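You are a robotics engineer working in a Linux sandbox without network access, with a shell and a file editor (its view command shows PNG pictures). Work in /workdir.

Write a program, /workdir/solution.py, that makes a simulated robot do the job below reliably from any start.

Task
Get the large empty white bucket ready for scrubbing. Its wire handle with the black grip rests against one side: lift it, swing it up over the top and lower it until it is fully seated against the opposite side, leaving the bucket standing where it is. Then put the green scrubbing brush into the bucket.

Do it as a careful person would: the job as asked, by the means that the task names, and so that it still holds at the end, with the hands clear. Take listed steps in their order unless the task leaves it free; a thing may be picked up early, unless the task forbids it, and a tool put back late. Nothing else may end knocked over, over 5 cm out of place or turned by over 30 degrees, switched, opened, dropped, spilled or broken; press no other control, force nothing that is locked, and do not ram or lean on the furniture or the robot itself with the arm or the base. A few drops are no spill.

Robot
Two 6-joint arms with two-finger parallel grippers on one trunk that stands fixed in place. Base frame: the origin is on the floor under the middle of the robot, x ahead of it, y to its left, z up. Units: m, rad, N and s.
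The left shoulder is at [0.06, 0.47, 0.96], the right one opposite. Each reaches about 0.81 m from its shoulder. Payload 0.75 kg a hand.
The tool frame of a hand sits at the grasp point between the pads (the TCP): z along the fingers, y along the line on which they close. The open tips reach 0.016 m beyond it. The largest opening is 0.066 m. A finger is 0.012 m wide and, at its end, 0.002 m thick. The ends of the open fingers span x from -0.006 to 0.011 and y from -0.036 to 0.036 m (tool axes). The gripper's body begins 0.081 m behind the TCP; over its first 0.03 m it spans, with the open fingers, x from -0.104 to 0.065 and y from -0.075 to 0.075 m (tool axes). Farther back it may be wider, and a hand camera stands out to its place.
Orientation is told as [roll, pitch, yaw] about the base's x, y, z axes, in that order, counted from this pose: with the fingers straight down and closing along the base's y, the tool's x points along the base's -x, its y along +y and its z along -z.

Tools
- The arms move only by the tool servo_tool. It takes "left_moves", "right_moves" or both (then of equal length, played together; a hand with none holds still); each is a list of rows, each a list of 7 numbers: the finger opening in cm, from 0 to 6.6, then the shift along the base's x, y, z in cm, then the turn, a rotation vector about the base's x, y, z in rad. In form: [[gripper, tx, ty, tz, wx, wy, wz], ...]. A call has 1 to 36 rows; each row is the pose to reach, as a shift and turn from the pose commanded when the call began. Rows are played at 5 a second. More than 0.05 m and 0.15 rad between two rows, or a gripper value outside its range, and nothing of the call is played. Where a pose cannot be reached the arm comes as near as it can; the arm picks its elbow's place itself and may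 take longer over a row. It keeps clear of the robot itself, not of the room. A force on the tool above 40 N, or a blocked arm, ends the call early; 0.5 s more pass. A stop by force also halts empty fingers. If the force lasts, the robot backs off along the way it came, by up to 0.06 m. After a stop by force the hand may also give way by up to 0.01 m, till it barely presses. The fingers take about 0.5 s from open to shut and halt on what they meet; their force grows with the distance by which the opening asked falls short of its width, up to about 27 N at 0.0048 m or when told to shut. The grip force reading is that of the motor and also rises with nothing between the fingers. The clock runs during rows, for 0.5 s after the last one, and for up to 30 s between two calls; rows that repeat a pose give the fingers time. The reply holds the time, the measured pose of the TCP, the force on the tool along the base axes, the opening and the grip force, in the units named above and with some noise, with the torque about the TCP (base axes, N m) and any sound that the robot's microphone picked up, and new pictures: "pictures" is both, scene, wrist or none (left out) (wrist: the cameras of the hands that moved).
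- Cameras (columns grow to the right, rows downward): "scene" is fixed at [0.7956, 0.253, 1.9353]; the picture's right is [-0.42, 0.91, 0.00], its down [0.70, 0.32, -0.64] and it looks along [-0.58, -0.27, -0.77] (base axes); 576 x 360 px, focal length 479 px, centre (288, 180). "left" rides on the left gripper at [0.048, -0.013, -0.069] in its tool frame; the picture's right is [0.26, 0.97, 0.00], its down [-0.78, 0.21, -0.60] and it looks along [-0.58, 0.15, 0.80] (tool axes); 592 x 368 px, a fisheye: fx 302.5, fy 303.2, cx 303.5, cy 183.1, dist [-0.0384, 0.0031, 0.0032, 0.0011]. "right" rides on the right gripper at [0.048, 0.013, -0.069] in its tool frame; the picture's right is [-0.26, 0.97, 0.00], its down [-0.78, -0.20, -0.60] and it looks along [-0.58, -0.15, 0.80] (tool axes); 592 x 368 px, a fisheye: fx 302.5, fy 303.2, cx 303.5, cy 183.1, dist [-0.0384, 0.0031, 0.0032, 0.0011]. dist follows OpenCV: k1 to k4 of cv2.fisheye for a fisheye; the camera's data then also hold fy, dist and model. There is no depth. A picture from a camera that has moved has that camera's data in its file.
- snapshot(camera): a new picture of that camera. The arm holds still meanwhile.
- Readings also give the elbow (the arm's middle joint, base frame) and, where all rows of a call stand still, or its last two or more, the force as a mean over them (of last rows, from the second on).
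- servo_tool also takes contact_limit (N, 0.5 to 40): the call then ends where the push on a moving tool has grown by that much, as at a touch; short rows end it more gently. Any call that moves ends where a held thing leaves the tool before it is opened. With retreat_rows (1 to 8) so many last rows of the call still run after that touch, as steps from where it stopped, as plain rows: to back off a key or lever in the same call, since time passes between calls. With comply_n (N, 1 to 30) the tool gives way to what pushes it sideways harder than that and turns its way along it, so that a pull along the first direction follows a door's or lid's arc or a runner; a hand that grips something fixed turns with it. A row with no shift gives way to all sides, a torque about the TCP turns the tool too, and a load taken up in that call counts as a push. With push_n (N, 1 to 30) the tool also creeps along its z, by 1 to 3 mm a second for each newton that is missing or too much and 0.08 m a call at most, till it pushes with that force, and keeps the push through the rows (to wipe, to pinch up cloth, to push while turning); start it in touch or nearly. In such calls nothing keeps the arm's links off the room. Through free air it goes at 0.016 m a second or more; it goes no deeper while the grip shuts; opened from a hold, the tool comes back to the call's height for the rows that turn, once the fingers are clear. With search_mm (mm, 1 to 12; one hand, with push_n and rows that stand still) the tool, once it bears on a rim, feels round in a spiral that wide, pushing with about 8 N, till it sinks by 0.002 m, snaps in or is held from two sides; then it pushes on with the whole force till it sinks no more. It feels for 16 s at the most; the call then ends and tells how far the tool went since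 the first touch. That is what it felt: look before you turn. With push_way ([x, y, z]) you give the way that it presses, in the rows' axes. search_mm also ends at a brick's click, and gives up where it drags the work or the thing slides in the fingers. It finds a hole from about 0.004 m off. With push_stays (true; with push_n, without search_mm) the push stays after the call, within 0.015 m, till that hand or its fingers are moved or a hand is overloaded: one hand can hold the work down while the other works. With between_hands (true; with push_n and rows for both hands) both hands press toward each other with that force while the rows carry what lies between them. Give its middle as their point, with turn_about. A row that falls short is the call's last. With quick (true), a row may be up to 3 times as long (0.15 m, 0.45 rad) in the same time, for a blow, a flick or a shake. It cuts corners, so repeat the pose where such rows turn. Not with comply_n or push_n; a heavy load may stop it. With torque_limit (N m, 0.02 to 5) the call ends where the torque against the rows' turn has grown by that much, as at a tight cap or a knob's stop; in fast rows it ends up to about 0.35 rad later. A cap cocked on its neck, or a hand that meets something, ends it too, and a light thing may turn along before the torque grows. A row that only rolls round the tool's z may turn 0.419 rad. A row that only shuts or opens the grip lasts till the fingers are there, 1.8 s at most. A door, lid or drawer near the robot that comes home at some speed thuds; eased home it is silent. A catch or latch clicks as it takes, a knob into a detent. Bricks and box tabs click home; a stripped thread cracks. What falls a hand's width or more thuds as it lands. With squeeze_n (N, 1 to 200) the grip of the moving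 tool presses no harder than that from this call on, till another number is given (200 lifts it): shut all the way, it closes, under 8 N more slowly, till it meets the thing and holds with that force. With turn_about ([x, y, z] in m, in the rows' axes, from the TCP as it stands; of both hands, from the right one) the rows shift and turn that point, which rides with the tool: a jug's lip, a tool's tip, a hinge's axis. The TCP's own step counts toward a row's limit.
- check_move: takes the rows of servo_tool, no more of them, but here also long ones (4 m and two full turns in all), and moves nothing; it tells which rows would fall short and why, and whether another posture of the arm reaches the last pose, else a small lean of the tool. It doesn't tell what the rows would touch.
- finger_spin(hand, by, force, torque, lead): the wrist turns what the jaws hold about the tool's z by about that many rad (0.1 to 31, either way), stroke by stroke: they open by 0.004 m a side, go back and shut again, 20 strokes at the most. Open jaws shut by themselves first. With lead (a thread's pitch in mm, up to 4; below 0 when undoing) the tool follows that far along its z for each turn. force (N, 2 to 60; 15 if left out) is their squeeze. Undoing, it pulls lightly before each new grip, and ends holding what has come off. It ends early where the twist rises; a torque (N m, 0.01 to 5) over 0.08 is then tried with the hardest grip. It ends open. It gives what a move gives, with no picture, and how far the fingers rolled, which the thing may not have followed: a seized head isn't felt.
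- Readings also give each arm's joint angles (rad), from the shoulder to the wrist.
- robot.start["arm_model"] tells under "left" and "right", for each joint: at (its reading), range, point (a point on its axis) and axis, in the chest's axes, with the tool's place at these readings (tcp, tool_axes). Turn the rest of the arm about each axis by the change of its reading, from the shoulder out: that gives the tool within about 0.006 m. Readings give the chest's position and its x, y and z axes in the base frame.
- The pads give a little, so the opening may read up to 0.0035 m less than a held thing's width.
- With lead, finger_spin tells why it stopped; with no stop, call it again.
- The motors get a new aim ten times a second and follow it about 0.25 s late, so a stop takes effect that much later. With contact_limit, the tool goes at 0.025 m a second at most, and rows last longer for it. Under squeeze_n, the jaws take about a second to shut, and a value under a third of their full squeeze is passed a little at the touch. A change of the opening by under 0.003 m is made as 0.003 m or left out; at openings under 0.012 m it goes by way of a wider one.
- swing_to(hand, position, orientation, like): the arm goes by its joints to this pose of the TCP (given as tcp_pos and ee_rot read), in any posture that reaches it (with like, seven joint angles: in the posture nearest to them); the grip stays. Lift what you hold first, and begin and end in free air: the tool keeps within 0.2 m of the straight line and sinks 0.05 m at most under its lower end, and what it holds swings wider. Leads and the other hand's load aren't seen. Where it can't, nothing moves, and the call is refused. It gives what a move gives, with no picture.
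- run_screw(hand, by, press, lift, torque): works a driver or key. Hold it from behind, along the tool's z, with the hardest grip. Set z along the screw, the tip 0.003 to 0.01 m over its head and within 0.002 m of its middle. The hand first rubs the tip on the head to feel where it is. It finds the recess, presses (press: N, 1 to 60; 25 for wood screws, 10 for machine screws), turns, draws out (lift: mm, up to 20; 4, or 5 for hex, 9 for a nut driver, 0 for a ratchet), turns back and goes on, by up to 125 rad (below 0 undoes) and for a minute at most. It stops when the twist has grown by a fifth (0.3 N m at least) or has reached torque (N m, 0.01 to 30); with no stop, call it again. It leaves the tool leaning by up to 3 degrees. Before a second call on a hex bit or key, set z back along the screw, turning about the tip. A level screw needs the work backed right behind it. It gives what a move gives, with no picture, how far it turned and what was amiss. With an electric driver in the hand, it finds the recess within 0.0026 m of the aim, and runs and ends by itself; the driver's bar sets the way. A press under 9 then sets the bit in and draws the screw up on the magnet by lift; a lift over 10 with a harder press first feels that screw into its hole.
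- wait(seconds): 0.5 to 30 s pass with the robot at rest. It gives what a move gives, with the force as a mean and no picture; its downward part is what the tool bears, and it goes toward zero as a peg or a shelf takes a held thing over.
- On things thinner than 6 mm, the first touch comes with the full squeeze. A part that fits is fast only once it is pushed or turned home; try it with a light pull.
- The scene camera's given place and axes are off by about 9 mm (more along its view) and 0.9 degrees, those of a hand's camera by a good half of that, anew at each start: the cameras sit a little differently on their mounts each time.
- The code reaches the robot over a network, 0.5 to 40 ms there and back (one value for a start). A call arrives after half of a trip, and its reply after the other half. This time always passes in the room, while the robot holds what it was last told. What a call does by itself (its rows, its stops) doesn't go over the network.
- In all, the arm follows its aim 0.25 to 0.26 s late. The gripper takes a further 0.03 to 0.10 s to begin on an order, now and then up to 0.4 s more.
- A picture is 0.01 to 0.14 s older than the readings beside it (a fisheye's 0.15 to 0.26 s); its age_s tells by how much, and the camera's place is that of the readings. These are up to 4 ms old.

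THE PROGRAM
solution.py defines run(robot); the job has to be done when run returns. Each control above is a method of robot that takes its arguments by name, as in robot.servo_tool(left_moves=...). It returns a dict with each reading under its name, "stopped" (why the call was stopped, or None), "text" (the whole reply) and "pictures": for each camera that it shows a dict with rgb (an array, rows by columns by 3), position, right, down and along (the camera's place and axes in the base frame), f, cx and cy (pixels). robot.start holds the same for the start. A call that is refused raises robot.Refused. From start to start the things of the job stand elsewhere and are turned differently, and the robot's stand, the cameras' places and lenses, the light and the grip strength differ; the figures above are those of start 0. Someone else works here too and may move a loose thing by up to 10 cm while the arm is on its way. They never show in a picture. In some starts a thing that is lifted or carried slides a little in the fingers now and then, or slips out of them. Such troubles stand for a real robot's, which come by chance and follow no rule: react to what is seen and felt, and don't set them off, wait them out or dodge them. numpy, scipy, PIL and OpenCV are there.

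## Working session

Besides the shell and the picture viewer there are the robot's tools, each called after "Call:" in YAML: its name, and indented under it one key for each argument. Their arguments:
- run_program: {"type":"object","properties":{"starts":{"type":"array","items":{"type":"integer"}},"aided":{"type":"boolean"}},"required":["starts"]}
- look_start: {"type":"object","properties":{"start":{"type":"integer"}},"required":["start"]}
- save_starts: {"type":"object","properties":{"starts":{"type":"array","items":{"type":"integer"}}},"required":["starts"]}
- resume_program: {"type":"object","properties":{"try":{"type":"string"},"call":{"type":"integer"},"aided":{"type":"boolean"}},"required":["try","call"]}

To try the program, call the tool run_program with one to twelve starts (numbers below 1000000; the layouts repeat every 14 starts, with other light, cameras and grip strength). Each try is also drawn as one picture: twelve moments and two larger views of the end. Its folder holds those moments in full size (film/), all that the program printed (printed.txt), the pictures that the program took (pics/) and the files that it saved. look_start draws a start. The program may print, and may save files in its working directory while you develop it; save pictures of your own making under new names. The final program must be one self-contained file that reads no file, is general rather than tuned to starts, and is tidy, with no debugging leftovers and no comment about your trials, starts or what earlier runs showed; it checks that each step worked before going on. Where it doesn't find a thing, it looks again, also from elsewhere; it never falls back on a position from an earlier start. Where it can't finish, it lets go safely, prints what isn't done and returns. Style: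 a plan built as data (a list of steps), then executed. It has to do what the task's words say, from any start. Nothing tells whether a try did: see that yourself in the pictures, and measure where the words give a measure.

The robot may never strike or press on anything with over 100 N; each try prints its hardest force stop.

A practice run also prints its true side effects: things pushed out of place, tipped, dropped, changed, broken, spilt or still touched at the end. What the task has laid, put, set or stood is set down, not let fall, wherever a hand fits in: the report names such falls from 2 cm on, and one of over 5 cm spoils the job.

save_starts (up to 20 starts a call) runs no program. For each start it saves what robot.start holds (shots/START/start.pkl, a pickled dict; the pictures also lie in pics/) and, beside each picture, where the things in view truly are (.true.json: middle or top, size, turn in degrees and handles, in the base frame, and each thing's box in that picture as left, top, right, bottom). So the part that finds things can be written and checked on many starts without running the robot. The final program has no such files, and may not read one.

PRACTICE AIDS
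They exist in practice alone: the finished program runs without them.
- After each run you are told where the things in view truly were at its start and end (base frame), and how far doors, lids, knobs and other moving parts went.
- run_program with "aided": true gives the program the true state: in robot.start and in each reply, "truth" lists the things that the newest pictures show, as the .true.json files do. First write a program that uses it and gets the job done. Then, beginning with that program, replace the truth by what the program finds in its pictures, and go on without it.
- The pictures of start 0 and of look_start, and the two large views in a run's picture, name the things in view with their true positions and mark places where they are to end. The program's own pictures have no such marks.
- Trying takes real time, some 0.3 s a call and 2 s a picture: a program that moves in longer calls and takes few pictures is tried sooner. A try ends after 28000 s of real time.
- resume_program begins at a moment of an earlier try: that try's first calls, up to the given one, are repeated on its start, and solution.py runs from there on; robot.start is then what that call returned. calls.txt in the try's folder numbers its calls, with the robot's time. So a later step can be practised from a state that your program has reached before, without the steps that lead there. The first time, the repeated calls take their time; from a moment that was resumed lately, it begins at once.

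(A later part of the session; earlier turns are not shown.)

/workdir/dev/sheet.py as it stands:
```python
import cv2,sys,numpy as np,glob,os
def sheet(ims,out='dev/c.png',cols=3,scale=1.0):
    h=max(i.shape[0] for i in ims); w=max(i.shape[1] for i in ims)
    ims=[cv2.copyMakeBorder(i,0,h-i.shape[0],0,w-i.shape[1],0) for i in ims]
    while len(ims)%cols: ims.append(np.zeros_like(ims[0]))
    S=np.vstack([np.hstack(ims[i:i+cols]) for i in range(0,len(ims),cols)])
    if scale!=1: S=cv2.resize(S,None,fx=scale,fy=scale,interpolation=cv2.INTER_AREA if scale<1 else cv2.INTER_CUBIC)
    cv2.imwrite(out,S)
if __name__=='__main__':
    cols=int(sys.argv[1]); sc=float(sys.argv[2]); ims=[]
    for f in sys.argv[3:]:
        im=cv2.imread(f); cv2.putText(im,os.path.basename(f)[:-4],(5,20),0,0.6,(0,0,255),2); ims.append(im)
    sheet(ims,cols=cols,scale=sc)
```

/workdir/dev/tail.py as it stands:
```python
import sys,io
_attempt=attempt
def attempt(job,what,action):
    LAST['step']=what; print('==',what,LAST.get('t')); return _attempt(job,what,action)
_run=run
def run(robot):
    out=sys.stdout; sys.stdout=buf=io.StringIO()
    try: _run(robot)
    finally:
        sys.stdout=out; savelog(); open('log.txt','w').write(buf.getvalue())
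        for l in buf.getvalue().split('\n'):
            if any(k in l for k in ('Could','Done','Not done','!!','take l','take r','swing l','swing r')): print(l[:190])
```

```bash
cd /workdir && cat src/j_job.py
```

```text
# ----------------------------------------------------------------------------
# The job
# ----------------------------------------------------------------------------
class Job:
    def __init__(self, robot):
        self.robot = robot
        self.arms = {hand: Arm(robot, hand) for hand in OTHER}
        self.mounts = {hand: find_mount(hand, robot.start['pictures'][hand], arm.opening)
                       for hand, arm in self.arms.items()}
        self.belief, self.oriented = Belief(), False
        self.swing, self.deeper = None, 0.0
        self.brush, self.in_bucket = None, False
        self.holder, self.held, self.takers = None, None, None
        self.way_in = {}

    # What is so ----------------------------------------------------------------

    def handle_is_down(self):
        return self.belief.mean[HANDLE] > SEATED - 0.08

    def brush_is_in(self):
        return self.in_bucket

    def brush_is_taken(self):
        return self.in_bucket or self.holder is not None

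    # Seeing --------------------------------------------------------------------

    def settle(self, seconds=0.5):
        reading = self.robot.wait(seconds=seconds)
        for arm in self.arms.values():
            arm.reading = reading

    def picture(self, name):
        self.settle()
        picture = self.robot.snapshot(camera=name)['pictures'][name]
        if name == 'scene':
            return View(picture)
        arm = self.arms[name]
        if arm.opening > OPEN - 0.002 and self.mounts[name][1] < 0.9:
            self.mounts[name] = max(self.mounts[name], find_mount(name, picture, arm.opening), key=lambda m: m[1])
        view = View(picture, arm, self.mounts[name][0])
        self.belief.note(view)
        return view

    def camera(self, view):
        return view.pose(self.belief.mean[ERRORS[view.name]])

    def believe(self, belief):
        self.belief = belief
        for hand, arm in self.arms.items():
            arm.error = belief.mean[ERRORS[hand]]

    def look_at_bucket(self, hand, angles=(), reaches=(30, 14, 6, 3), least=0.43):
        """Corrects the belief from a hand's picture, with the handle near one of these angles."""
        view = self.picture(hand)
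        view.blind = np.maximum(view.blind, cv2.dilate(view.is_green.astype(np.float32), np.ones((9, 9))))
        self.belief.loosen(np.r_[PLACE, HEADING], [0.001, 0.001, 0.005])
        guesses = [self.belief.supposing(HANDLE, angle, 0.01 if angle in (RESTING, SEATED) else 0.08)
                   for angle in angles] or [copy.deepcopy(self.belief)]
        fits = [guess.seeing(view, reaches) for guess in guesses]
        for guess in guesses:
            guess.loosen(np.r_[PLACE, HEADING], [0.006, 0.006, 0.04])
            fits.append(guess.seeing(view, (50, 24, 10, 5, 3)))
            fits[-1].support -= 12  # it takes clear evidence to believe that the bucket was shoved
        for fit in fits:
            fit.support += 12 * np.sin(fit.mean[HANDLE])  # a raised wire is close to the lens, and blurred
            fit.support += 40 * wire_evidence(fit, view)
        found = best(fits)
        if found.quality < least:
            raise Trouble('the bucket is not where it was')
        self.believe(found)

    def look_at_wire(self, *angles):
        """The same from the hand at the wire, which sees but a small part of the bucket."""
        self.look_at_bucket(self.swing.hand, angles, least=0.36)

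    def look_at_brush(self, hand, shift, turning, least=0.33):
        """Corrects the brush's pose, known to about this shift and turn, from a hand's picture; gives the change."""
        view, reach = self.picture(hand), int(np.clip(3000 * shift, 14, 70))
        camera, (position, axes) = self.camera(view), self.brush
        asides = [0 * X] + ([X, -X, Y, -Y] if shift > 0.01 else [])
        seen = best(fit_brush(view, camera, (position + shift * camera[1] @ aside, axes), [shift] * 3 + [turning] * 3,
                              (reach, reach // 2, 12, 6, 3)) for aside in asides)
        if seen.quality < least:
            raise Trouble('the brush is not where it was')
        self.brush = seen.pose
        return norm(seen.pose[0] - position)

    def search_for_brush(self, place):
        """Looks down on a place from the nearer hand; the brush's pose if it lies there, outside the bucket."""
        hand = min(OTHER, key=lambda hand: norm(SHOULDER[hand] - place))
        toward = SHOULDER[hand] - place
        self.park(OTHER[hand])
        if not self.aim_camera(hand, place, np.arctan2(toward[1], toward[0]), 0.09, 0.28):
            return None
        view = self.picture(hand)
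        seen = locate_brush(view, self.camera(view))
        return seen.pose if seen and norm(seen.pose[0][:2] - self.belief.centre) > FOOT_RADIUS else None

    def hold(self, hand, held):
        """Notes which hand has the brush, and the brush's pose in it."""
        self.holder, self.held = hand, held
        for arm in self.arms.values():
            arm.load = brush_spheres(held) if arm.hand == hand else np.zeros((0, 4))

    def check_hold(self):
        """Makes sure that the brush is in the hand, and sees how it sits there."""
        view = self.picture(self.holder)
        if not self.arms[self.holder].has_brush:
            raise Trouble('the brush slipped out of the hand')
        seen = locate_held_brush(view, self.held)
        if seen.quality > 0.33:
            self.hold(self.holder, seen.pose)

    # Moving --------------------------------------------------------------------

    def clearance(self, hand):
        """A function that tells how far an arm, at given joint angles, keeps from everything."""
        others = [np.column_stack(self.arms[OTHER[hand]].spheres())]
        if self.brush and not self.holder:
            others.append(brush_spheres(self.brush))
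        if np.sin(self.belief.mean[HANDLE]) > 0.2:
            others.append(np.c_[self.belief.wire(np.linspace(-1.5, 1.5, 21)), np.full(21, 0.012)])
        others = np.vstack(others)

        def distance(q):
            centres, radii = self.arms[hand].spheres(q)
            return (np.minimum.reduce([room_distance(centres), bucket_distance(centres, self.belief.centre),
                                       sphere_distance(centres, others[:, :3], others[:, 3])]) - radii).min(-1)
        return distance

    def carrying_cost(self, path):
        """Least for a joint path that keeps the held brush low and well over the bench, and wrist and elbow bent."""
        position, axes = chained(forward(self.holder, path)[:2], self.held)
        middle = position + axes @ BRUSH_MIDDLE
        risk = fall_risk((middle[..., 1:, :] + middle[..., :-1, :]) / 2, self.belief.centre)
        straight = np.maximum(0.4 - abs(path[..., 1:, 4]), 0) + np.maximum(0.8 - path[..., 1:, 2], 0)
        turning = 0.03 * norm(np.diff(path, axis=-2)) * (1 + 30 * straight)
        return ((0.2 + risk) * (norm(np.diff(middle, axis=-2)) + turning)).sum(-1)

    def go_to(self, hand, q):
        self.arms[hand].travel(q, self.clearance(hand), self.carrying_cost if hand == self.holder else None)

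    def travel(self, hand, tcp, axes, flip=1):
        q, room = inverse(hand, tcp, axes, flip)
        if room < 0:
            raise Trouble(f'a pose is beyond the {hand} arm')
        self.go_to(hand, q)

    def park(self, hand):
        if abs(self.arms[hand].q - self.arms[hand].home).max() > 0.2:
            self.go_to(hand, self.arms[hand].home)

    def aim_camera(self, hand, target, azimuth, distance, height):
        """Brings a hand's camera to about this side of a target, and points it there; False if it can't."""
        spread = np.array(list(itertools.product([0, -0.25, 0.25, -0.5, 0.5], [0, -0.06, 0.06, 0.12], [0, -0.06])))
        eyes = (target + turn(2, azimuth + spread[:, 0])[..., 0] * (distance + spread[:, 1:2])
                + (height + spread[:, 2:]) * Z)
        position, axes = self.mounts[hand][0]
        cameras = frame(target - eyes, X + Y)[:, None] @ turn(2, np.arange(0, 2 * np.pi, 0.13)) @ turn(0, -0.15)
        tools = cameras @ axes.T
        q, room = inverse(hand, eyes[:, None] - tools @ position, tools, 1)
        cost = 0.3 * norm(q - self.arms[hand].q) + (abs(spread) @ [1.0, 4, 4])[:, None]
        usable = (room > 0.15) & (self.clearance(hand)(q) > 0.06)
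        if usable.any():
            self.go_to(hand, q[usable][cost[usable].argmin()])
        return usable.any()

    def overlook_bucket(self, hand, azimuth, distance=0.26):
        return self.aim_camera(hand, np.r_[self.belief.centre, TABLE + HINGE_HEIGHT], azimuth, distance, 0.3)

    def wire_pose(self, angle, below=0.0, out=0.0):
        return self.belief.to_world(*self.swing.pose(angle, below, out, self.deeper)[:2])

    def sweep(self, start, end, step=0.007, out=0.0):
        angles = np.linspace(start, end, int(abs(end - start) / 0.03) + 2)[1:]
        self.arms[self.swing.hand].trace(*self.wire_pose(angles, out=out), step, self.swing.pose(angles)[2])

    def take_brush(self, grasp):
        """Comes up to the brush, looking at it on the way, and shuts the fingers on it."""
        arm = self.arms[grasp.hand]
        self.travel(grasp.hand, *grasp.tool(self.brush, STAND_OFF))
        if self.look_at_brush(grasp.hand, 0.025, 0.12) > 0.015:
            self.travel(grasp.hand, *grasp.tool(self.brush, STAND_OFF))
            self.look_at_brush(grasp.hand, 0.01, 0.1)
        self.way_in[grasp.hand] = grasp.tool(self.brush, np.linspace(STAND_OFF, 0, 11))
        arm.move(*grasp.tool(self.brush, 0.05))
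        self.look_at_brush(grasp.hand, 0.006, 0.05)
        arm.grip(grasp.gap)
        arm.move(*grasp.tool(self.brush), within=0.002)
        self.look_at_brush(grasp.hand, 0.003, 0.03, least=0.2)
        arm.move(*grasp.tool(self.brush), within=0.002)
        arm.grip(0)
        if not arm.has_brush:
            raise Trouble('the fingers missed the brush')
        del self.way_in[grasp.hand]
        self.hold(grasp.hand, inverted(grasp.pose))

    def let_go(self, grasp):
        """Opens the fingers and draws the hand back the way it would come for this grasp."""
        arm = self.arms[grasp.hand]
        arm.grip(grasp.gap)
        arm.trace(*grasp.tool(chained(arm.pose, inverted(grasp.pose)), np.linspace(0, STAND_OFF, 11)[1:]))
        arm.grip(OPEN)

    def descent(self):
        cost, poses = plan_descent(self.holder, self.held, self.belief.centre)
        if not np.isfinite(cost):
            raise Trouble('as it is held, the brush cannot be set down in the bucket')
        return poses

    def retrace(self, arm):
        """Takes a hand out of a tight place by the way on which it went in."""
        tcp, axes = self.way_in.pop(arm.hand)
        nearest = norm(tcp - arm.pose[0]).argmin()
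        arm.trace(tcp[nearest::-1], axes[nearest::-1])

    def lay_brush_aside(self):
        """Sets the held brush down on a free part of the bench."""
        grasp, arm = Grasp(self.holder, inverted(self.held), AJAR), self.arms[self.holder]
        self.park(OTHER[self.holder])
        position, axes = plan_laying_aside(grasp, self.belief.centre)
        self.travel(grasp.hand, *grasp.tool((position + 0.04 * Z, axes)))
        arm.move(*grasp.tool((position - 0.005 * Z, axes)), step=0.004)
        self.hold(None, None)
        self.brush = position, axes
        self.let_go(grasp)

    def back_off(self):
        """After a trouble: notes whether the brush is still held, and takes the hands out of tight places."""
        self.settle(1.0)
        if self.holder and not self.arms[self.holder].has_brush:
            self.hold(None, None)
            self.brush = None
        for hand, arm in self.arms.items():
            if hand != self.holder and arm.gap < NARROW / 2:
                arm.grip(AJAR)
            if hand in self.way_in:
                self.retrace(arm)
            elif hand != self.holder and self.clearance(hand)(arm.q) < 0.03:
                tcp, axes = arm.pose
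                arm.move(tcp - 0.06 * axes[:, 2], axes)
            if hand != self.holder and arm.gap < OPEN:
                arm.grip(OPEN)

    # Steps with the handle -----------------------------------------------------

    def get_ready(self):
        for arm in self.arms.values():
            arm.anchor()
            if arm.adrift:
                raise Trouble(f'the {arm.hand} arm does not answer')

    def find_bucket(self):
        """Finds the bucket's body in the scene's picture, then its turn and its handle from a hand."""
        known = self.belief if self.oriented else self.belief.supposing(HEADING, np.pi, 0.5)
        seen = locate_bucket(known, self.picture('scene'))
        if seen.quality > 0.45:
            self.believe(seen)
        near = min(OTHER, key=lambda hand: norm(SHOULDER[hand][:2] - self.belief.centre) + (hand == self.holder))
        for hand, swerve in ((near, 0.3), (OTHER[near], 0.5), (near, 1.4), (OTHER[near], 1.4)):
            self.park(OTHER[hand])
            if not self.overlook_bucket(hand, np.pi - swerve * np.sign(SHOULDER[hand][1])):
                continue
            view = self.picture(hand)
            body = locate_bucket(self.belief, view)
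            seen, lead = recover_handle(body, view) if self.oriented else orient_bucket(self.belief, view, body)
            if seen.quality > 0.45:
                self.believe(seen)
                if lead > (7 if self.oriented else 12):
                    self.oriented = True
                    return
        raise Trouble('the bucket and its handle were not found')

    def reach_for_wire(self):
        swing = choose_swing(self.belief, OTHER)
        hand, angle = swing.hand, self.belief.mean[HANDLE]
        self.park(OTHER[hand])
        if self.overlook_bucket(hand, self.belief.mean[HEADING] + swing.side * swing.place):
            self.look_at_bucket(hand, reaches=(40, 20, 8, 3))
        self.swing = choose_swing(self.belief, [hand])
        self.travel(hand, *self.wire_pose(angle, *AFAR), self.swing.flip)
        self.look_at_bucket(hand)

    def lift_handle(self):
        """Goes through the lift just outside the wire, to see how the arm errs there, and then with the wire."""
        arm, start = self.arms[self.swing.hand], self.belief.mean[HANDLE]
        raised, outside_wire = max(start + 0.03, self.swing.angle_at(CLEAR_OF_RIM, far=False)), BESIDE[1]
        arm.move(*self.wire_pose(start, *BESIDE))
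        self.sweep(start, raised, out=outside_wire)
        self.look_at_bucket(arm.hand, least=0.4)
        for self.deeper in (0.0, 0.001, 0.0025):
            arm.move(*self.wire_pose(raised, out=outside_wire))
            self.sweep(raised, start, out=outside_wire)
            arm.move(*self.wire_pose(start, *BESIDE))
            arm.move(*self.wire_pose(start, *UNDER), step=0.004, within=0.001)
            arm.move(*self.wire_pose(start), within=0.001)
            self.sweep(start, raised, step=0.004)
            self.look_at_wire(RESTING, raised)
            if self.belief.mean[HANDLE] > raised / 2:
                return
        raise Trouble('the handle did not come up')

    def swing_over(self):
        start = max(self.belief.mean[HANDLE], self.swing.angle_at(CLEAR_OF_RIM, far=False))
        last = self.swing.angle_at(CLEAR_OF_RIM, far=True)
        stops = [start] + [angle for angle in (1.0, 1.9, 2.35, last) if angle > start]
        for start, end in zip(stops, stops[1:]):
            self.sweep(start, end)
            self.look_at_wire(RESTING, end - 0.2, end, end + 0.2, SEATED)
            if self.belief.mean[HANDLE] < 0.2:
                raise Trouble('the handle slipped back')

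    def lower_handle(self):
        """Lowers the fingertip past the rim, a little farther out each time that it lands on it, and on down."""
        arm = self.arms[self.swing.hand]
        clear, over, past = (self.swing.angle_at(height, far=True) for height in (CLEAR_OF_RIM, OVER_RIM, 0.015))
        self.deeper = 0.001
        self.sweep(clear, over, step=0.004)
        for self.deeper in (-0.0003, -0.002, -0.0035, -0.005):
            self.look_at_wire(over, SEATED)
            arm.move(*self.wire_pose(over), within=0.001)
            self.sweep(over, past, step=0.003)
            self.look_at_wire(past, SEATED)
            if arm.pose[0][2] < self.wire_pose(past)[0][2] + 0.005:
                break
            self.sweep(past, over, step=0.004)
        self.sweep(past, SEATED, step=0.004)
        for place in WAY_OUT:
            arm.move(*self.wire_pose(SEATED, *place))
        self.look_at_wire(SEATED - 0.3, SEATED - 0.05)
        if not self.handle_is_down():
            raise Trouble('the handle is not seated')

    def check_handle(self):
        """Sees from each hand in turn that the handle stays down, which also tells how each arm's readings err."""
        for hand in sorted(OTHER, key=lambda hand: norm(self.arms[hand].pose[0][:2] - self.belief.centre)):
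            toward = SHOULDER[hand][:2] - self.belief.centre
            self.park(OTHER[hand])
            if self.overlook_bucket(hand, np.arctan2(toward[1], toward[0])):
                self.look_at_bucket(hand, (RESTING, SEATED), reaches=(60, 30, 12, 6, 3))
                if not self.handle_is_down():
                    raise Trouble('the handle is not on the far side')

    # Steps with the brush ------------------------------------------------------

    def find_brush(self):
        """Looks from a hand where the scene's picture shows green, then along the bench and in the bucket."""
        self.clear_hands()
        view = self.picture('scene')
        bench = [np.array([0.42, y, TABLE]) for y in (0.25, 0.5, 0.05, -0.3)]
        for place in green_places(view, self.camera(view)) + bench:
            brush = self.search_for_brush(place)
            if brush and norm(brush[0] - place) > 0.12:
                brush = self.search_for_brush(brush[0]) or brush
            if brush:
                self.brush = brush
                return
        self.check_brush()

    def pick_up_brush(self):
        self.takers = placing_grasps(self.belief.centre)
        grasp = choose_pick(self.brush, self.belief.centre, self.takers)
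        self.park(OTHER[grasp.hand])
        self.take_brush(grasp)
        tcp, axes = self.arms[grasp.hand].pose
        self.arms[grasp.hand].move(tcp + 0.05 * Z, axes)
        self.check_hold()

    def pass_brush(self):
        """Gives the brush to the other hand if that one can set it down better."""
        giver, arm = Grasp(self.holder, inverted(self.held), AJAR), self.arms[self.holder]
        cost, _, taker, meeting = plan_passing([giver], self.takers, self.belief.centre)
        alone = plan_descent(self.holder, self.held, self.belief.centre)[0]
        if not np.isfinite(min(cost, alone)):
            self.lay_brush_aside()
            raise Trouble('the brush has to be taken in another way')
        self.park(OTHER[self.holder])
        if cost < alone:
            self.travel(giver.hand, *giver.tool(meeting))
            self.check_hold()
            giver = Grasp(self.holder, inverted(self.held), AJAR)
            arm.move(*giver.tool(meeting), within=0.004)
            self.travel(taker.hand, *taker.tool(meeting, STAND_OFF))
            self.brush = chained(arm.pose, self.held)
            self.look_at_brush(taker.hand, 0.025, 0.12)
            tcp, axes = arm.pose
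            arm.move(tcp + meeting[0] - self.brush[0], axes)
            self.brush = self.brush[0] + arm.pose[0] - tcp, self.brush[1]
            self.take_brush(taker)
            self.let_go(giver)
            self.park(giver.hand)
            self.check_hold()

    def bring_over_bucket(self):
        tcp, axes = self.descent()
        self.travel(self.holder, tcp[0], axes[0])
        self.check_hold()
        self.look_at_bucket(self.holder, reaches=(50, 24, 12, 6, 3))

    def set_down_brush(self):
        """Lowers the brush till it bears on the bucket's floor, and only then opens the fingers."""
        arm = self.arms[self.holder]
        tcp, axes = self.way_in[arm.hand] = self.descent()
        third = len(tcp) // 3
        arm.move(tcp[0], axes[0])
        arm.trace(tcp[:third], axes[:third])
        self.look_at_bucket(arm.hand)
        self.check_hold()
        tcp, axes = self.way_in[arm.hand] = self.descent()
        arm.move(tcp[third], axes[third])
        arm.trace(tcp[third:], axes[third:], step=0.007)
        arm.move(tcp[-1], axes[-1], within=0.003)
        self.check_hold()
        position, axes = chained(arm.pose, self.held)
        above = (position + BRUSH_CORNERS @ axes.T)[:, 2].min() - BUCKET_FLOOR
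        arm.move(arm.pose[0] - np.clip(above + 0.003, 0.007, 0.016) * Z, arm.pose[1], step=0.004)
        arm.grip(AJAR)
        self.hold(None, None)
        self.brush = None
        self.retrace(arm)
        arm.grip(OPEN)

    def check_brush(self):
        """Looks into the bucket for the brush, with either hand."""
        for hand in sorted(OTHER, key=lambda hand: norm(self.arms[hand].pose[0][:2] - self.belief.centre)):
            toward = SHOULDER[hand][:2] - self.belief.centre
            self.park(OTHER[hand])
            if self.overlook_bucket(hand, np.arctan2(toward[1], toward[0]), 0.08):
                view = self.picture(hand)
                self.in_bucket = any(norm(place[:2] - self.belief.centre) < RIM_RADIUS
                                     for place in green_places(view, self.camera(view)))
                if self.in_bucket:
                    return
        raise Trouble('the brush is not to be seen in the bucket')

    def clear_hands(self):
        for hand in sorted(OTHER, key=lambda hand: self.arms[hand].pose[0][2], reverse=True):
            self.park(hand)
```

```bash
cd /workdir && P=runs/054_start7010/pics; python3 dev/sheet.py 3 0.75 $P/095_left.png $P/100_left.png $P/104_left.png $P/106_left.png $P/110_left.png $P/113_left.png $P/119_left.png $P/127_left.png runs/054_start7010/film/10_170s.png; cat $P/119_left.json | head -40
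```

```text
{"position": [0.3524, 0.0359, 1.0197], "right": [0.622, 0.7723, -0.1295], "down": [0.4631, -0.2294, 0.8562], "along": [0.6315, -0.5924, -0.5002], "f": 302.5, "cx": 303.5, "cy": 183.1, "fy": 303.2, "dist": [-0.0384, 0.0031, 0.0032, 0.0011], "model": "fisheye", "age_s": 0.201}
```

View /workdir/dev/c.png

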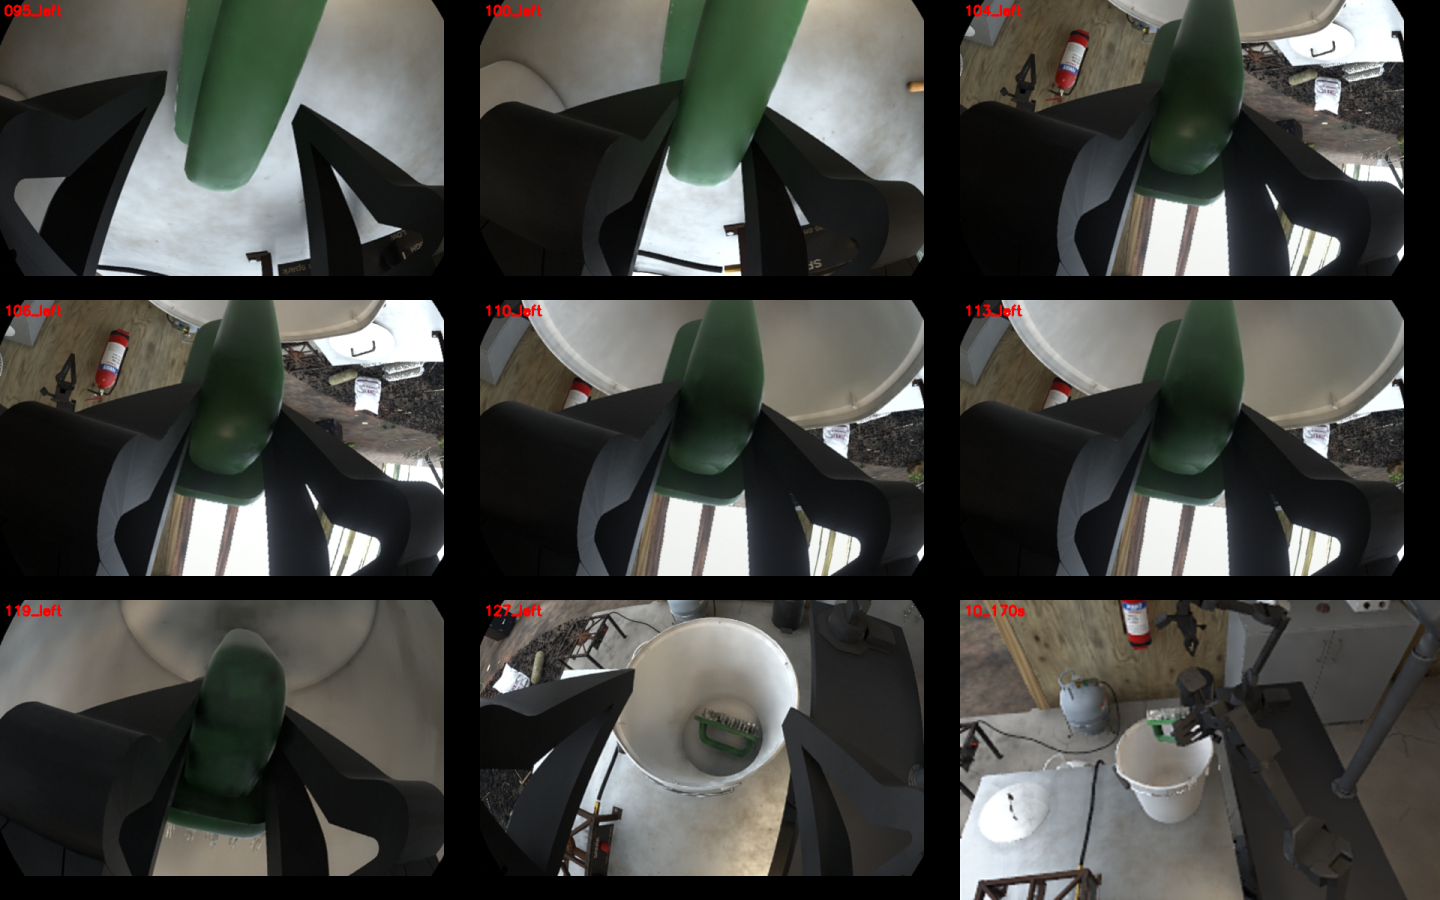

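```bash
cd /workdir && cat > solution.py <<'EOF'
import json
def run(robot):
    r = robot.wait(seconds=0.5)
    print(r['text'])
    for c in ('left', 'scene'):
        r = robot.snapshot(camera=c)
        for t in r.get('truth', []):
            if 'brush' in json.dumps(t, default=str): print(c, t)
EOF
cat src/f_brush.py
```

```text
# ----------------------------------------------------------------------------
# The brush, in its own frame: origin in the middle of its bar, x toward its
# nose, z away from its bristles. A pose is a pair of a position and axes.
# ----------------------------------------------------------------------------
BAR_HEIGHT, BAR_WIDTH, BAR_THICKNESS = 0.0745, 0.027, 0.0194
BRUSH_MIDDLE = np.array([0.0086, 0.0, -0.033])
BRUSH_PLAN = np.array([(x, side * half_width, 0) for side in (-1, 1) for x, half_width in (
    (-0.0819, 0.0151), (-0.0786, 0.0211), (-0.0721, 0.0239), (0.0405, 0.0315), (0.0568, 0.0266), (0.0812, 0.0059))])
BRUSH_BACK = np.vstack([BRUSH_PLAN * scale + [BRUSH_MIDDLE[0], 0, z] for scale, z in (
    ((0.954, 0.873, 0), -0.0523), (1, -0.049), (1, -0.0419), ((0.954, 0.873, 0), -0.0386))])
BRISTLES = np.vstack([BRUSH_PLAN * [0.92, 0.85, 0] + [BRUSH_MIDDLE[0], 0, z] for z in (-BAR_HEIGHT, -0.0523)])
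RESTING_WAYS = ((0.0, BAR_HEIGHT, 0.06), (1.8, 0.017, 0.2), (-1.8, 0.017, 0.2))  # roll, bar's height, roll's spread


def arch_pieces():
    """The arched handle as convex sets of points: for each end a post and a bend, and the bar between them."""
    around = np.linspace(0, 2 * np.pi, 12, endpoint=False)[:, None]
    section = np.sin(around) * Y * BAR_WIDTH / 2 + np.cos(around) * Z * BAR_THICKNESS / 2
    pieces, bar = [], []
    for end, foot in ((-1, -0.0549), (1, 0.068)):
        bend = [(section + 0.0195 * Z) @ turn(1, end * angle).T + [end * 0.0395, 0, -0.0195]
                for angle in np.radians([0, 30, 60, 90])]
        pieces += [np.vstack(bend), np.vstack([bend[-1], section @ turn(1, np.pi / 2).T + [foot, 0, -0.0419]])]
        bar += bend[:2]
    return pieces + [np.vstack(bar)]


GREEN_PIECES = [BRUSH_BACK] + arch_pieces()
BRUSH_CORNERS = np.vstack([BRISTLES[:12], BRUSH_BACK[24:36],
                           list(itertools.product((-0.06, 0.06), (-0.012, 0.012), [0.004]))])
BRUSH_SPHERES = np.array([[x, 0, -0.05, 0.034] for x in (-0.047, -0.012, 0.023, 0.058)]
                         + [[x, 0, -0.006, 0.018] for x in (-0.05, -0.017, 0.017, 0.05)])


def chained(outer, inner):
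    return outer[0] + apply(outer[1], inner[0]), outer[1] @ inner[1]


def inverted(pose):
    back = np.swapaxes(pose[1], -1, -2)
    return -apply(back, pose[0]), back


def stands(axes):
    """Whether a brush that is turned so comes to rest on its bristles rather than on its side."""
    return axes[..., 2, 2] > 0.7


def brush_spheres(pose):
    return np.c_[pose[0] + BRUSH_SPHERES[:, :3] @ pose[1].T, BRUSH_SPHERES[:, 3]]


def greenness(rgb):
    """How much green stands out, raised where a green thing lies in the shade; and where a thing is plainly green."""
    red, green, blue = np.moveaxis(cv2.GaussianBlur(rgb.astype(np.float32), (0, 0), 0.7), -1, 0)
    excess, is_green = (green - (red + blue) / 2) / 70, green - np.maximum(red, blue) > 0.08 * (green + 15)
    share, total = (cv2.GaussianBlur(np.float32(part * is_green), (0, 0), 8) for part in (1, excess / 0.45))
    return (excess * np.clip((share + 0.05) / (total + 0.05), 1, 4))[..., None], is_green


def brush_outline(eye):
    """Outline of the green parts for align: each piece's silhouette, less what another piece or the bristles hide."""
    facing = frame(BRUSH_MIDDLE - eye, np.array([0.3, 0.9, 0.1]))

    def flat(p):
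        p = (p - eye) @ facing
        return p[:, :2] / np.maximum(p[:, 2:], 1e-3)

    pieces = GREEN_PIECES + ([BRISTLES] if eye[2] < BRISTLES[:, 2].max() else [])
    hulls = [p[cv2.convexHull(flat(p).astype(np.float32), returnPoints=False)[:, 0]] for p in pieces]
    points, steps = [], []
    for hull in hulls[:len(GREEN_PIECES)]:
        sides = np.roll(hull, -1, 0) - hull
        count = (norm(sides) / 0.004).astype(int) + 1
        steps.append(np.repeat(sides / count[:, None], count, 0))
        points.append(hull[0] + np.cumsum(steps[-1], 0) - steps[-1] / 2)
    owner = np.repeat(np.arange(len(points)), [len(p) for p in points])
    points, free = np.vstack(points), np.ones(len(owner), bool)
    for index, corners in enumerate(map(flat, hulls)):
        side, to = unit(np.roll(corners, -1, 0) - corners), flat(points)[:, None] - corners
        free &= (side[:, 0] * to[..., 1] - side[:, 1] * to[..., 0] < -0.001).any(1) | (owner == index)
    return points, np.vstack(steps), -np.ones(len(points)), 1.0 * free


@dataclass
class Sighting:
    pose: tuple
    quality: float
    support: float


def fit_brush(view, camera, pose, spread, reaches):
    """Lays the brush on a picture's green, from a pose that is known to a spread (6: shifts, turns in its own axes)."""
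    def outline(x):
        position, axes = chained(pose, (x[:3], from_rotvec(x[3:])))
        return brush_outline((camera[0] - position) @ axes)

    def project(x, points):
        position, axes = chained(pose, (x[:3], from_rotvec(x[3:])))
        return view.lens.pixels((points @ axes.T + position - camera[0]) @ camera[1])

    fit = align(view.green, view.blind, outline, project, np.zeros(6),
                np.diag(np.array(spread, float) ** -2), reaches)
    return Sighting(chained(pose, (fit.x[:3], from_rotvec(fit.x[3:]))), fit.quality, fit.support)


def green_places(view, camera):
    """Places on the bench, likeliest first, at which a picture shows a green patch of about the brush's size."""
    _, _, boxes, middles = cv2.connectedComponentsWithStats((view.is_green & (view.blind < 0.5)).astype(np.uint8))
    rays = view.lens.rays(middles[1:]) @ camera[1].T
    distances = (TABLE + 0.04 - camera[0][2]) / np.minimum(rays[:, 2], -0.05)
    places, areas = camera[0] + distances[:, None] * rays, boxes[1:, 4] * (distances / view.lens.focal[0]) ** 2
    likely = (areas > 0.001) & (areas < 0.025) & (abs(places[:, :2] - [0.4, 0]) < [0.4, 0.8]).all(1)
    return list(places[likely][np.argsort(abs(areas[likely] - 0.009))][:3])


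def locate_brush(view, camera):
    """Searches a picture for the brush on the bench, standing or on its side; None if it isn't there."""
    found = []
    for place, (roll, height, loose), yaw in itertools.product(
            green_places(view, camera), RESTING_WAYS, np.arange(12) * np.pi / 6):
        axes = turn(2, yaw) @ turn(0, roll)
        position = np.r_[(place - axes @ BRUSH_MIDDLE)[:2], TABLE + height]
        reach = int(0.025 * view.lens.focal[0] / norm(place - camera[0])) + 2
        spread = np.r_[[0.015] * 3, loose, 0.06 + 0.2 * abs(axes[2, 1:])]
        found.append(fit_brush(view, camera, (position, axes), spread, (reach, 10, 5, 3)))
    found = [sighting for sighting in found if sighting.quality > 0.45]
    return best(found) if found else None


def locate_held_brush(view, held):
    """The brush's pose in the hand whose picture this is; it may have slid or swung round between the pads."""
    found = []
    for swung in np.vstack([np.outer([0, -0.3, 0.3, -0.6, 0.6, -0.9, 0.9], Y), np.outer([-0.3, 0.3], X)]):
        pose = chained((0 * X, from_rotvec(swung)), held)
        found.append(fit_brush(view, view.mount, pose, [0.005] * 3 + [0.12] * 3, (50, 25, 12, 6, 3)))
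        found[-1].support -= 10 * norm(swung)
    return best(found)
```

Call:
resume_program:
  try: "054_start7010"
  call: 100
  aided: true

```text
start 7010: the program ran to its end; ended at 161 s after 3 calls; force stops 0; side effects: brush is still touched; picture: runs/055_start7010/film.png
truly, at the start (base frame, m): bucket handle middle [0.287, -0.076, 1.098], turned to 93.0 degrees (shut 93.0, open -93.0); scrubbing brush middle [0.343, 0.272, 0.902], turned 152.0 degrees; bucket middle [0.405, -0.015, 0.992], turned -63.0 degrees; wooden spoon middle [0.452, 0.63, 0.868], turned 88.0 degrees; bench burner knob middle [0.632, 0.428, 0.923], turned to 0.0 degrees (shut 0.0, open 160.0); bench burner spark button middle [0.634, 0.32, 0.923], slid to -0.0 (shut 0.0, open 0.006)
truly, at the end (base frame, m): bucket handle middle [0.533, 0.034, 1.098], turned to -93.0 degrees (shut 93.0, open -93.0); scrubbing brush middle [0.434, -0.048, 0.93], turned -47.0 degrees; bucket middle [0.417, -0.029, 0.992], turned -61.0 degrees
truly, parts that move: bucket handle turns from 93 (shut) to -93 (open) degrees: 93 at the start, -93 to 93 on the way, -93 at the end; bench burner knob turns from 0 (shut) to 160 (open) degrees: 0 at the start, 0 to 0 on the way, 0 at the end; bench burner spark button slides from 0 (shut) to 6 (open) mm: -0 at the start, -0 to -0 on the way, -0 at the end
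time: 161.0
left_tcp_pos: [0.4064, -0.0148, 0.9692]
left_ee_rot: [-0.028, -0.433, -0.902]
left_contact_force: [7.1, -10.2, 14.1]
left_mean force: [6.64, -9.22, 13.98]
left_ft_torque: [-0.14, -0.14, 0.07]
left_finger_gap: 0.0223
left_grip_force: 20.8
left_joint angles: [0.948, 0.576, 0.0, 1.089, 0.012, 1.042, 0.033]
left_elbow: [0.1851, 0.2969, 1.179]
right_tcp_pos: [0.2975, -0.4821, 1.1493]
right_ee_rot: [-0.068, 0.059, 0.107]
right_contact_force: [1.8, 1.2, 0.5]
right_mean force: [2.22, 0.08, 0.32]
right_ft_torque: [-0.01, -0.01, -0.03]
right_finger_gap: 0.0661
right_grip_force: 0.1
right_joint angles: [0.01, -0.326, 0.0, 1.609, -0.077, 1.911, -0.122]
right_elbow: [0.0199, -0.47, 1.2629]
chest position: [-0.0003, 0.0002, 0.9599]
chest axes: [[1.0, 0.0, 0.0002], [0.0, 1.0, -0.0001], [-0.0002, 0.0001, 1.0]]
left {'name': 'scrubbing brush', 'centre': [0.434, -0.048, 0.93], 'size': [0.163, 0.063, 0.084], 'yaw': -47.0, 'tilt': 122, 'foot_top_z': [0.837, 1.023], 'handles': [[0.414, -0.022, 0.92]]}
scene {'name': 'scrubbing brush', 'centre': [0.434, -0.048, 0.93], 'size': [0.163, 0.063, 0.084], 'yaw': -47.0, 'tilt': 122, 'foot_top_z': [0.837, 1.023], 'handles': [[0.414, -0.022, 0.92]]}
```

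Call:
resume_program:
  try: "054_start7010"
  call: 101
  aided: true

```text
start 7010: the program ran to its end; ended at 163 s after 3 calls; force stops 0; side effects: brush is still touched; picture: runs/056_start7010/film.png
truly, at the start (base frame, m): bucket handle middle [0.287, -0.076, 1.098], turned to 93.0 degrees (shut 93.0, open -93.0); scrubbing brush middle [0.343, 0.272, 0.902], turned 152.0 degrees; bucket middle [0.405, -0.015, 0.992], turned -63.0 degrees; wooden spoon middle [0.452, 0.63, 0.868], turned 88.0 degrees; bench burner knob middle [0.632, 0.428, 0.923], turned to 0.0 degrees (shut 0.0, open 160.0); bench burner spark button middle [0.634, 0.32, 0.923], slid to -0.0 (shut 0.0, open 0.006)
truly, at the end (base frame, m): bucket handle middle [0.532, 0.035, 1.098], turned to -93.0 degrees (shut 93.0, open -93.0); scrubbing brush middle [0.434, -0.041, 0.923], turned -50.0 degrees; bucket middle [0.416, -0.028, 0.992], turned -61.0 degrees
truly, parts that move: bucket handle turns from 93 (shut) to -93 (open) degrees: 93 at the start, -93 to 93 on the way, -93 at the end; bench burner knob turns from 0 (shut) to 160 (open) degrees: 0 at the start, 0 to 0 on the way, 0 at the end; bench burner spark button slides from 0 (shut) to 6 (open) mm: -0 at the start, -0 to -0 on the way, -0 at the end
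time: 163.4
left_tcp_pos: [0.4054, -0.0143, 0.9697]
left_ee_rot: [-0.031, -0.426, -0.903]
left_contact_force: [5.8, -9.2, 5.1]
left_mean force: [5.65, -8.81, 5.02]
left_ft_torque: [0.41, 0.11, 0.04]
left_finger_gap: 0.0461
left_grip_force: 19.7
left_joint angles: [0.948, 0.576, 0.0, 1.086, 0.014, 1.054, 0.033]
left_elbow: [0.185, 0.297, 1.1789]
right_tcp_pos: [0.2973, -0.4821, 1.1495]
right_ee_rot: [-0.068, 0.059, 0.107]
right_contact_force: [1.7, 1.2, 0.5]
right_mean force: [2.1, 0.07, 0.29]
right_ft_torque: [-0.01, -0.01, -0.03]
right_finger_gap: 0.0661
right_grip_force: 0.1
right_joint angles: [0.01, -0.326, 0.0, 1.609, -0.077, 1.911, -0.122]
right_elbow: [0.0199, -0.4702, 1.263]
chest position: [-0.0001, 0.0001, 0.9599]
chest axes: [[1.0, 0.0, 0.0], [0.0, 1.0, 0.0], [0.0, 0.0, 1.0]]
left {'name': 'scrubbing brush', 'centre': [0.434, -0.041, 0.923], 'size': [0.163, 0.063, 0.084], 'yaw': -50.0, 'tilt': 127, 'foot_top_z': [0.828, 1.018], 'handles': [[0.426, -0.01, 0.91]]}
scene {'name': 'scrubbing brush', 'centre': [0.434, -0.041, 0.923], 'size': [0.163, 0.063, 0.084], 'yaw': -50.0, 'tilt': 127, 'foot_top_z': [0.828, 1.018], 'handles': [[0.426, -0.01, 0.91]]}
```

Call:
resume_program:
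  try: "054_start7010"
  call: 102
  aided: true

```text
start 7010: the program ran to its end; ended at 171 s after 3 calls; force stops 0; side effects: brush is still touched; picture: runs/057_start7010/film.png
truly, at the start (base frame, m): bucket handle middle [0.287, -0.076, 1.098], turned to 93.0 degrees (shut 93.0, open -93.0); scrubbing brush middle [0.343, 0.272, 0.902], turned 152.0 degrees; bucket middle [0.405, -0.015, 0.992], turned -63.0 degrees; wooden spoon middle [0.452, 0.63, 0.868], turned 88.0 degrees; bench burner knob middle [0.632, 0.428, 0.923], turned to 0.0 degrees (shut 0.0, open 160.0); bench burner spark button middle [0.634, 0.32, 0.923], slid to -0.0 (shut 0.0, open 0.006)
truly, at the end (base frame, m): bucket handle middle [0.532, 0.035, 1.098], turned to -93.0 degrees (shut 93.0, open -93.0); scrubbing brush middle [0.398, 0.018, 1.263], turned -46.0 degrees; bucket middle [0.416, -0.028, 0.992], turned -61.0 degrees
truly, parts that move: bucket handle turns from 93 (shut) to -93 (open) degrees: 93 at the start, -93 to 93 on the way, -93 at the end; bench burner knob turns from 0 (shut) to 160 (open) degrees: 0 at the start, 0 to 0 on the way, 0 at the end; bench burner spark button slides from 0 (shut) to 6 (open) mm: -0 at the start, -0 to -0 on the way, -0 at the end
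time: 170.9
left_tcp_pos: [0.3596, 0.0501, 1.2972]
left_ee_rot: [-0.042, -0.859, -0.892]
left_contact_force: [-2.2, 1.1, -12.5]
left_mean force: [-2.87, 2.16, -13.45]
left_ft_torque: [-0.27, -0.26, 0.08]
left_finger_gap: 0.0434
left_grip_force: 14.2
left_joint angles: [0.953, 0.262, 0.0, 0.611, -0.002, 1.41, 0.038]
left_elbow: [0.1381, 0.3599, 1.234]
right_tcp_pos: [0.2974, -0.4821, 1.1495]
right_ee_rot: [-0.068, 0.059, 0.107]
right_contact_force: [1.4, 1.2, 0.4]
right_mean force: [1.8, 0.06, 0.22]
right_ft_torque: [-0.01, -0.01, -0.03]
right_finger_gap: 0.0661
right_grip_force: 0.1
right_joint angles: [0.01, -0.326, 0.0, 1.609, -0.077, 1.911, -0.122]
right_elbow: [0.0199, -0.47, 1.2629]
chest position: [-0.0001, 0.0001, 0.9599]
chest axes: [[1.0, 0.0, 0.0], [0.0, 1.0, 0.0], [0.0, 0.0, 1.0]]
left {'name': 'scrubbing brush', 'centre': [0.398, 0.018, 1.263], 'size': [0.163, 0.063, 0.084], 'yaw': -46.0, 'tilt': 138, 'foot_top_z': [1.175, 1.352], 'handles': [[0.391, 0.046, 1.244]]}
scene {'name': 'scrubbing brush', 'centre': [0.398, 0.018, 1.263], 'size': [0.163, 0.063, 0.084], 'yaw': -46.0, 'tilt': 138, 'foot_top_z': [1.175, 1.352], 'handles': [[0.391, 0.046, 1.244]]}
```

```bash
cd /workdir && cp dev/final_054.py solution.py; ls runs/055_start7010/pics runs/056_start7010/pics runs/057_start7010/pics | tail -60
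```

```text
runs/055_start7010/pics:
123_left.json
123_left.png
124_scene.json
124_scene.png

runs/056_start7010/pics:
125_left.json
125_left.png
126_scene.json
126_scene.png

runs/057_start7010/pics:
127_left.json
127_left.png
128_scene.json
128_scene.png
```

```bash
cd /workdir && python3 dev/sheet.py 3 0.85 runs/055_start7010/pics/123_left.png runs/056_start7010/pics/125_left.png runs/057_start7010/pics/127_left.png runs/055_start7010/pics/124_scene.png runs/056_start7010/pics/126_scene.png runs/057_start7010/pics/128_scene.png
```

```text
(no output)
```

View /workdir/dev/c.png

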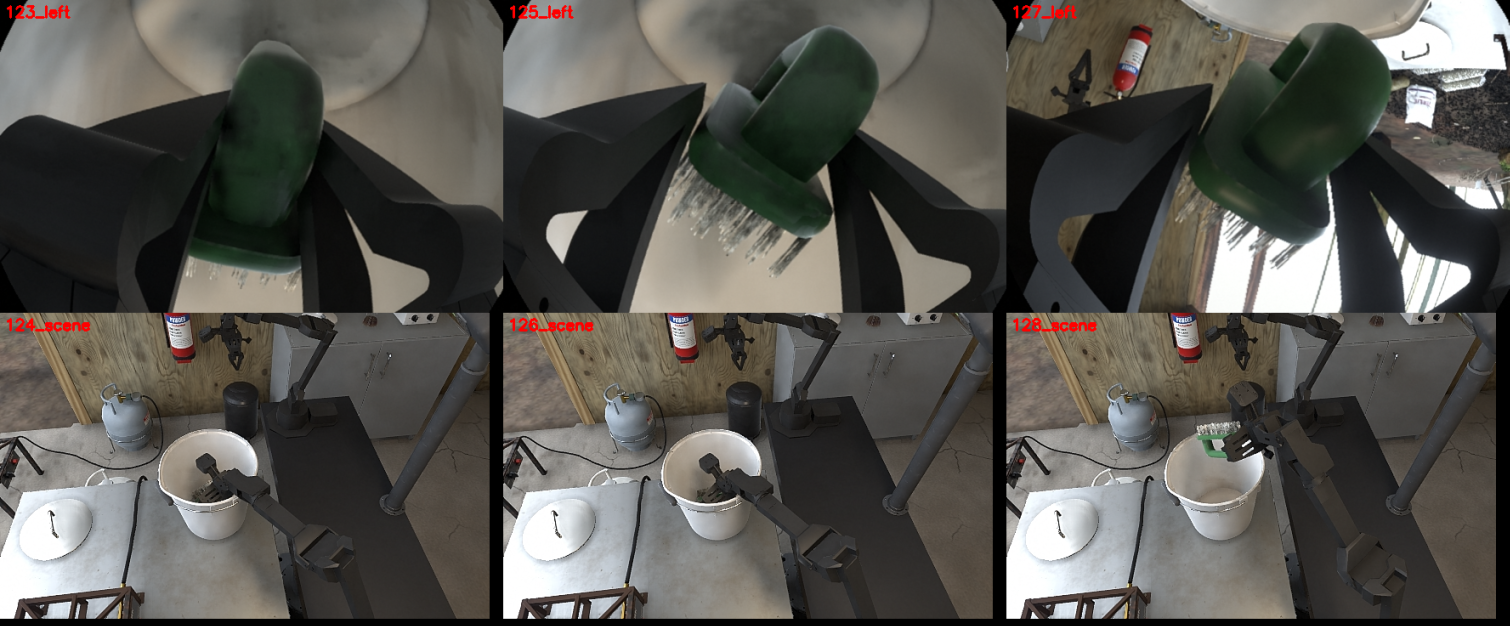

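```bash
cd /workdir && cat dev/replay.py | head -80; cat dev/mk.sh; cat dev/hdr.py; ls dev | head -100; cat dev/lg.sh
```

```text
exec(open('dev/hdr.py').read())
import os
class Fake:
    class Refused(Exception): pass
def make(run):
    P=f'runs/{run}/pics/'
    start={'pictures':{n:loadpic(P+f'000_{n}.png') for n in ('left','right','scene')}}
    home=np.array([0,-0.337,1.584,0.002,1.901,0])
    given={}
    for h in OTHER:
        start[h+'_joint angles']=list(np.insert(home*READING_SIGN[h],2,0)); start[h+'_finger_gap']=0.066
        p=start['pictures'][h]; cam=np.array(p['position']),frame(p['along'],p['down'])
        given[h]=chained(inverted(forward(h,home)[:2]),cam)
    r=Fake(); r.start=start; J=Job(r); J.settle=lambda *a:None
    def show(name,flip=1):
        p=loadpic(P+name+'.png'); h=name.split('_')[1]
        if h!='scene':
            tool=chained((np.array(p['position']),frame(p['along'],p['down'])),inverted(given[h]))
            q=inverse(h,*tool,flip)[0]; J.arms[h].reading={h+'_joint angles':list(np.insert(q*READING_SIGN[h],2,0)),h+'_finger_gap':0.066}
        r.snapshot=lambda camera:{'pictures':{h:p}}
    return J,show
_best=best
def best(bs):
    bs=list(bs)
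    if sys._getframe(1).f_code.co_name=='look_at_bucket':
        print('   hyp',' '.join('[psi %.2f s %.1f q %.2f]'%(b.mean[HANDLE],b.support,b.quality) for b in bs))
    return _best(bs)
def tipr(s,hand):
    B=s.belief; A=s.arms[hand]; p,R=A.pose; T=np.array([p+R@[xx,y*A.opening/2,.016] for y in (1,-1) for xx in(-.001,.004,.0088)])-[*B.centre,TABLE]; T=T[np.argsort(T[:,2])][:3]
    return 'r %.1f z %.1f'%(norm(T-HINGE_HEIGHT*Z).min()*1000,T[1,2]*1000)
if __name__=='__main__':
    J,show=make('044_start5015'); print([m[1] for m in J.mounts.values()]); ims=[]
    _p=J.picture
    def pic(n):
        global V; V=_p(n); return V
    J.picture=pic
    def rep(tag): print(tag,tipr(J,'right'),(J.belief.mean[6:12]*1000).round(),J.belief.centre,np.degrees(J.belief.mean[HEADING]).round(1),'psi %.2f q %.2f'%(J.belief.mean[HANDLE],J.belief.quality)); ims.append(overlay(V,J.belief,tag))
    show('004_scene'); J.believe(locate_bucket(J.belief.supposing(HEADING,np.pi,.5),J.picture('scene')))
    show('007_right'); v=J.picture('right'); b,lead=orient_bucket(J.belief,v,locate_bucket(J.belief,v)); J.believe(b); rep('007')
    J.swing=choose_swing(J.belief,OTHER); print(J.swing)
    show('011_right'); J.look_at_bucket('right',reaches=(40,20,8,3)); rep('011')
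    show('016_right'); J.look_at_bucket('right'); rep('016')
    show('021_right'); J.look_at_bucket('right',least=.4); rep('021')
    raised=J.swing.angle_at(CLEAR_OF_RIM,False); print(raised)
    show('031_right'); J.look_at_wire(RESTING,raised); rep('031')
    show('035_right'); J.look_at_wire(RESTING,.8,1,1.2,SEATED); rep('035')
    sheet(ims,cols=3,scale=1)
#!/bin/bash
cd /workdir; cat src/[a-y]_*.py dev/util.py dev/wrap.py src/z_run.py dev/tail.py "$@" > solution.py; python3 -m py_compile solution.py
import glob,sys,json,time; sys.path.insert(0,'dev'); from sheet import sheet; from zoom import zoom
for f in sorted(glob.glob('src/[a-y]_*.py'))+['dev/util.py']: exec(open(f).read())
LAY=[]
for s in range(14):
    T={t['name']:t for t in json.load(open(f'shots/{s}/pics/000_scene.true.json'))['things']}
    LAY.append((np.array(T['bucket']['centre'][:2]),np.radians(T['bucket']['yaw']-90),np.array(T['scrubbing brush']['centre'][:2]),np.radians(T['scrubbing brush']['yaw'])))
ba.pkl
ba.py
ba2.py
bench1.py
bench2.py
brushfit.py
brushfit2.py
c.png
c1.png
c_new.py
cam0.py
carry0.py
crop.py
e1.py
e2.py
e3.py
e4.py
e5.py
e6.py
e7.py
e8.py
e9.py
ed.py
edge0.py
edge1.py
faults.py
final_034.py
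final_041.py
final_044.py
final_054.py
fing.py
fit0.py
hdr.py
held.py
hyp.py
hyp2.py
kin0.py
lg.sh
lib0.py
lift0.py
lift1.py
lift2.py
lift3.py
lift4.py
lifts.pkl
lifts2.pkl
lifts3.pkl
loc.py
low.py
m_left_0.png
m_left_1.png
m_right_0.png
m_right_1.png
m_scene_0.png
m_scene_1.png
mk.sh
mont.py
p14.txt
plan14.py
plans_new1.pkl
plans_new2.pkl
plans_old.pkl
replay.py
sheet.py
side0.py
side1.py
side2.py
sink.py
sink2.py
sol_024.py
sol_030.py
sol_log.py
src_044
src_054
sw0.py
sw14.py
swingonly.py
t.py
t2.py
tail.py
util.py
wrap.py
x1.py
x2.py
x3.py
zoom.py
#!/bin/bash
sed -e 's/  */ /g' -e 's/\[ /[/g' -e 's/\. / /g' -e 's/\.\]/]/g' -e 's/array//g' /workdir/runs/$1/log.txt | cut -c1-165
```

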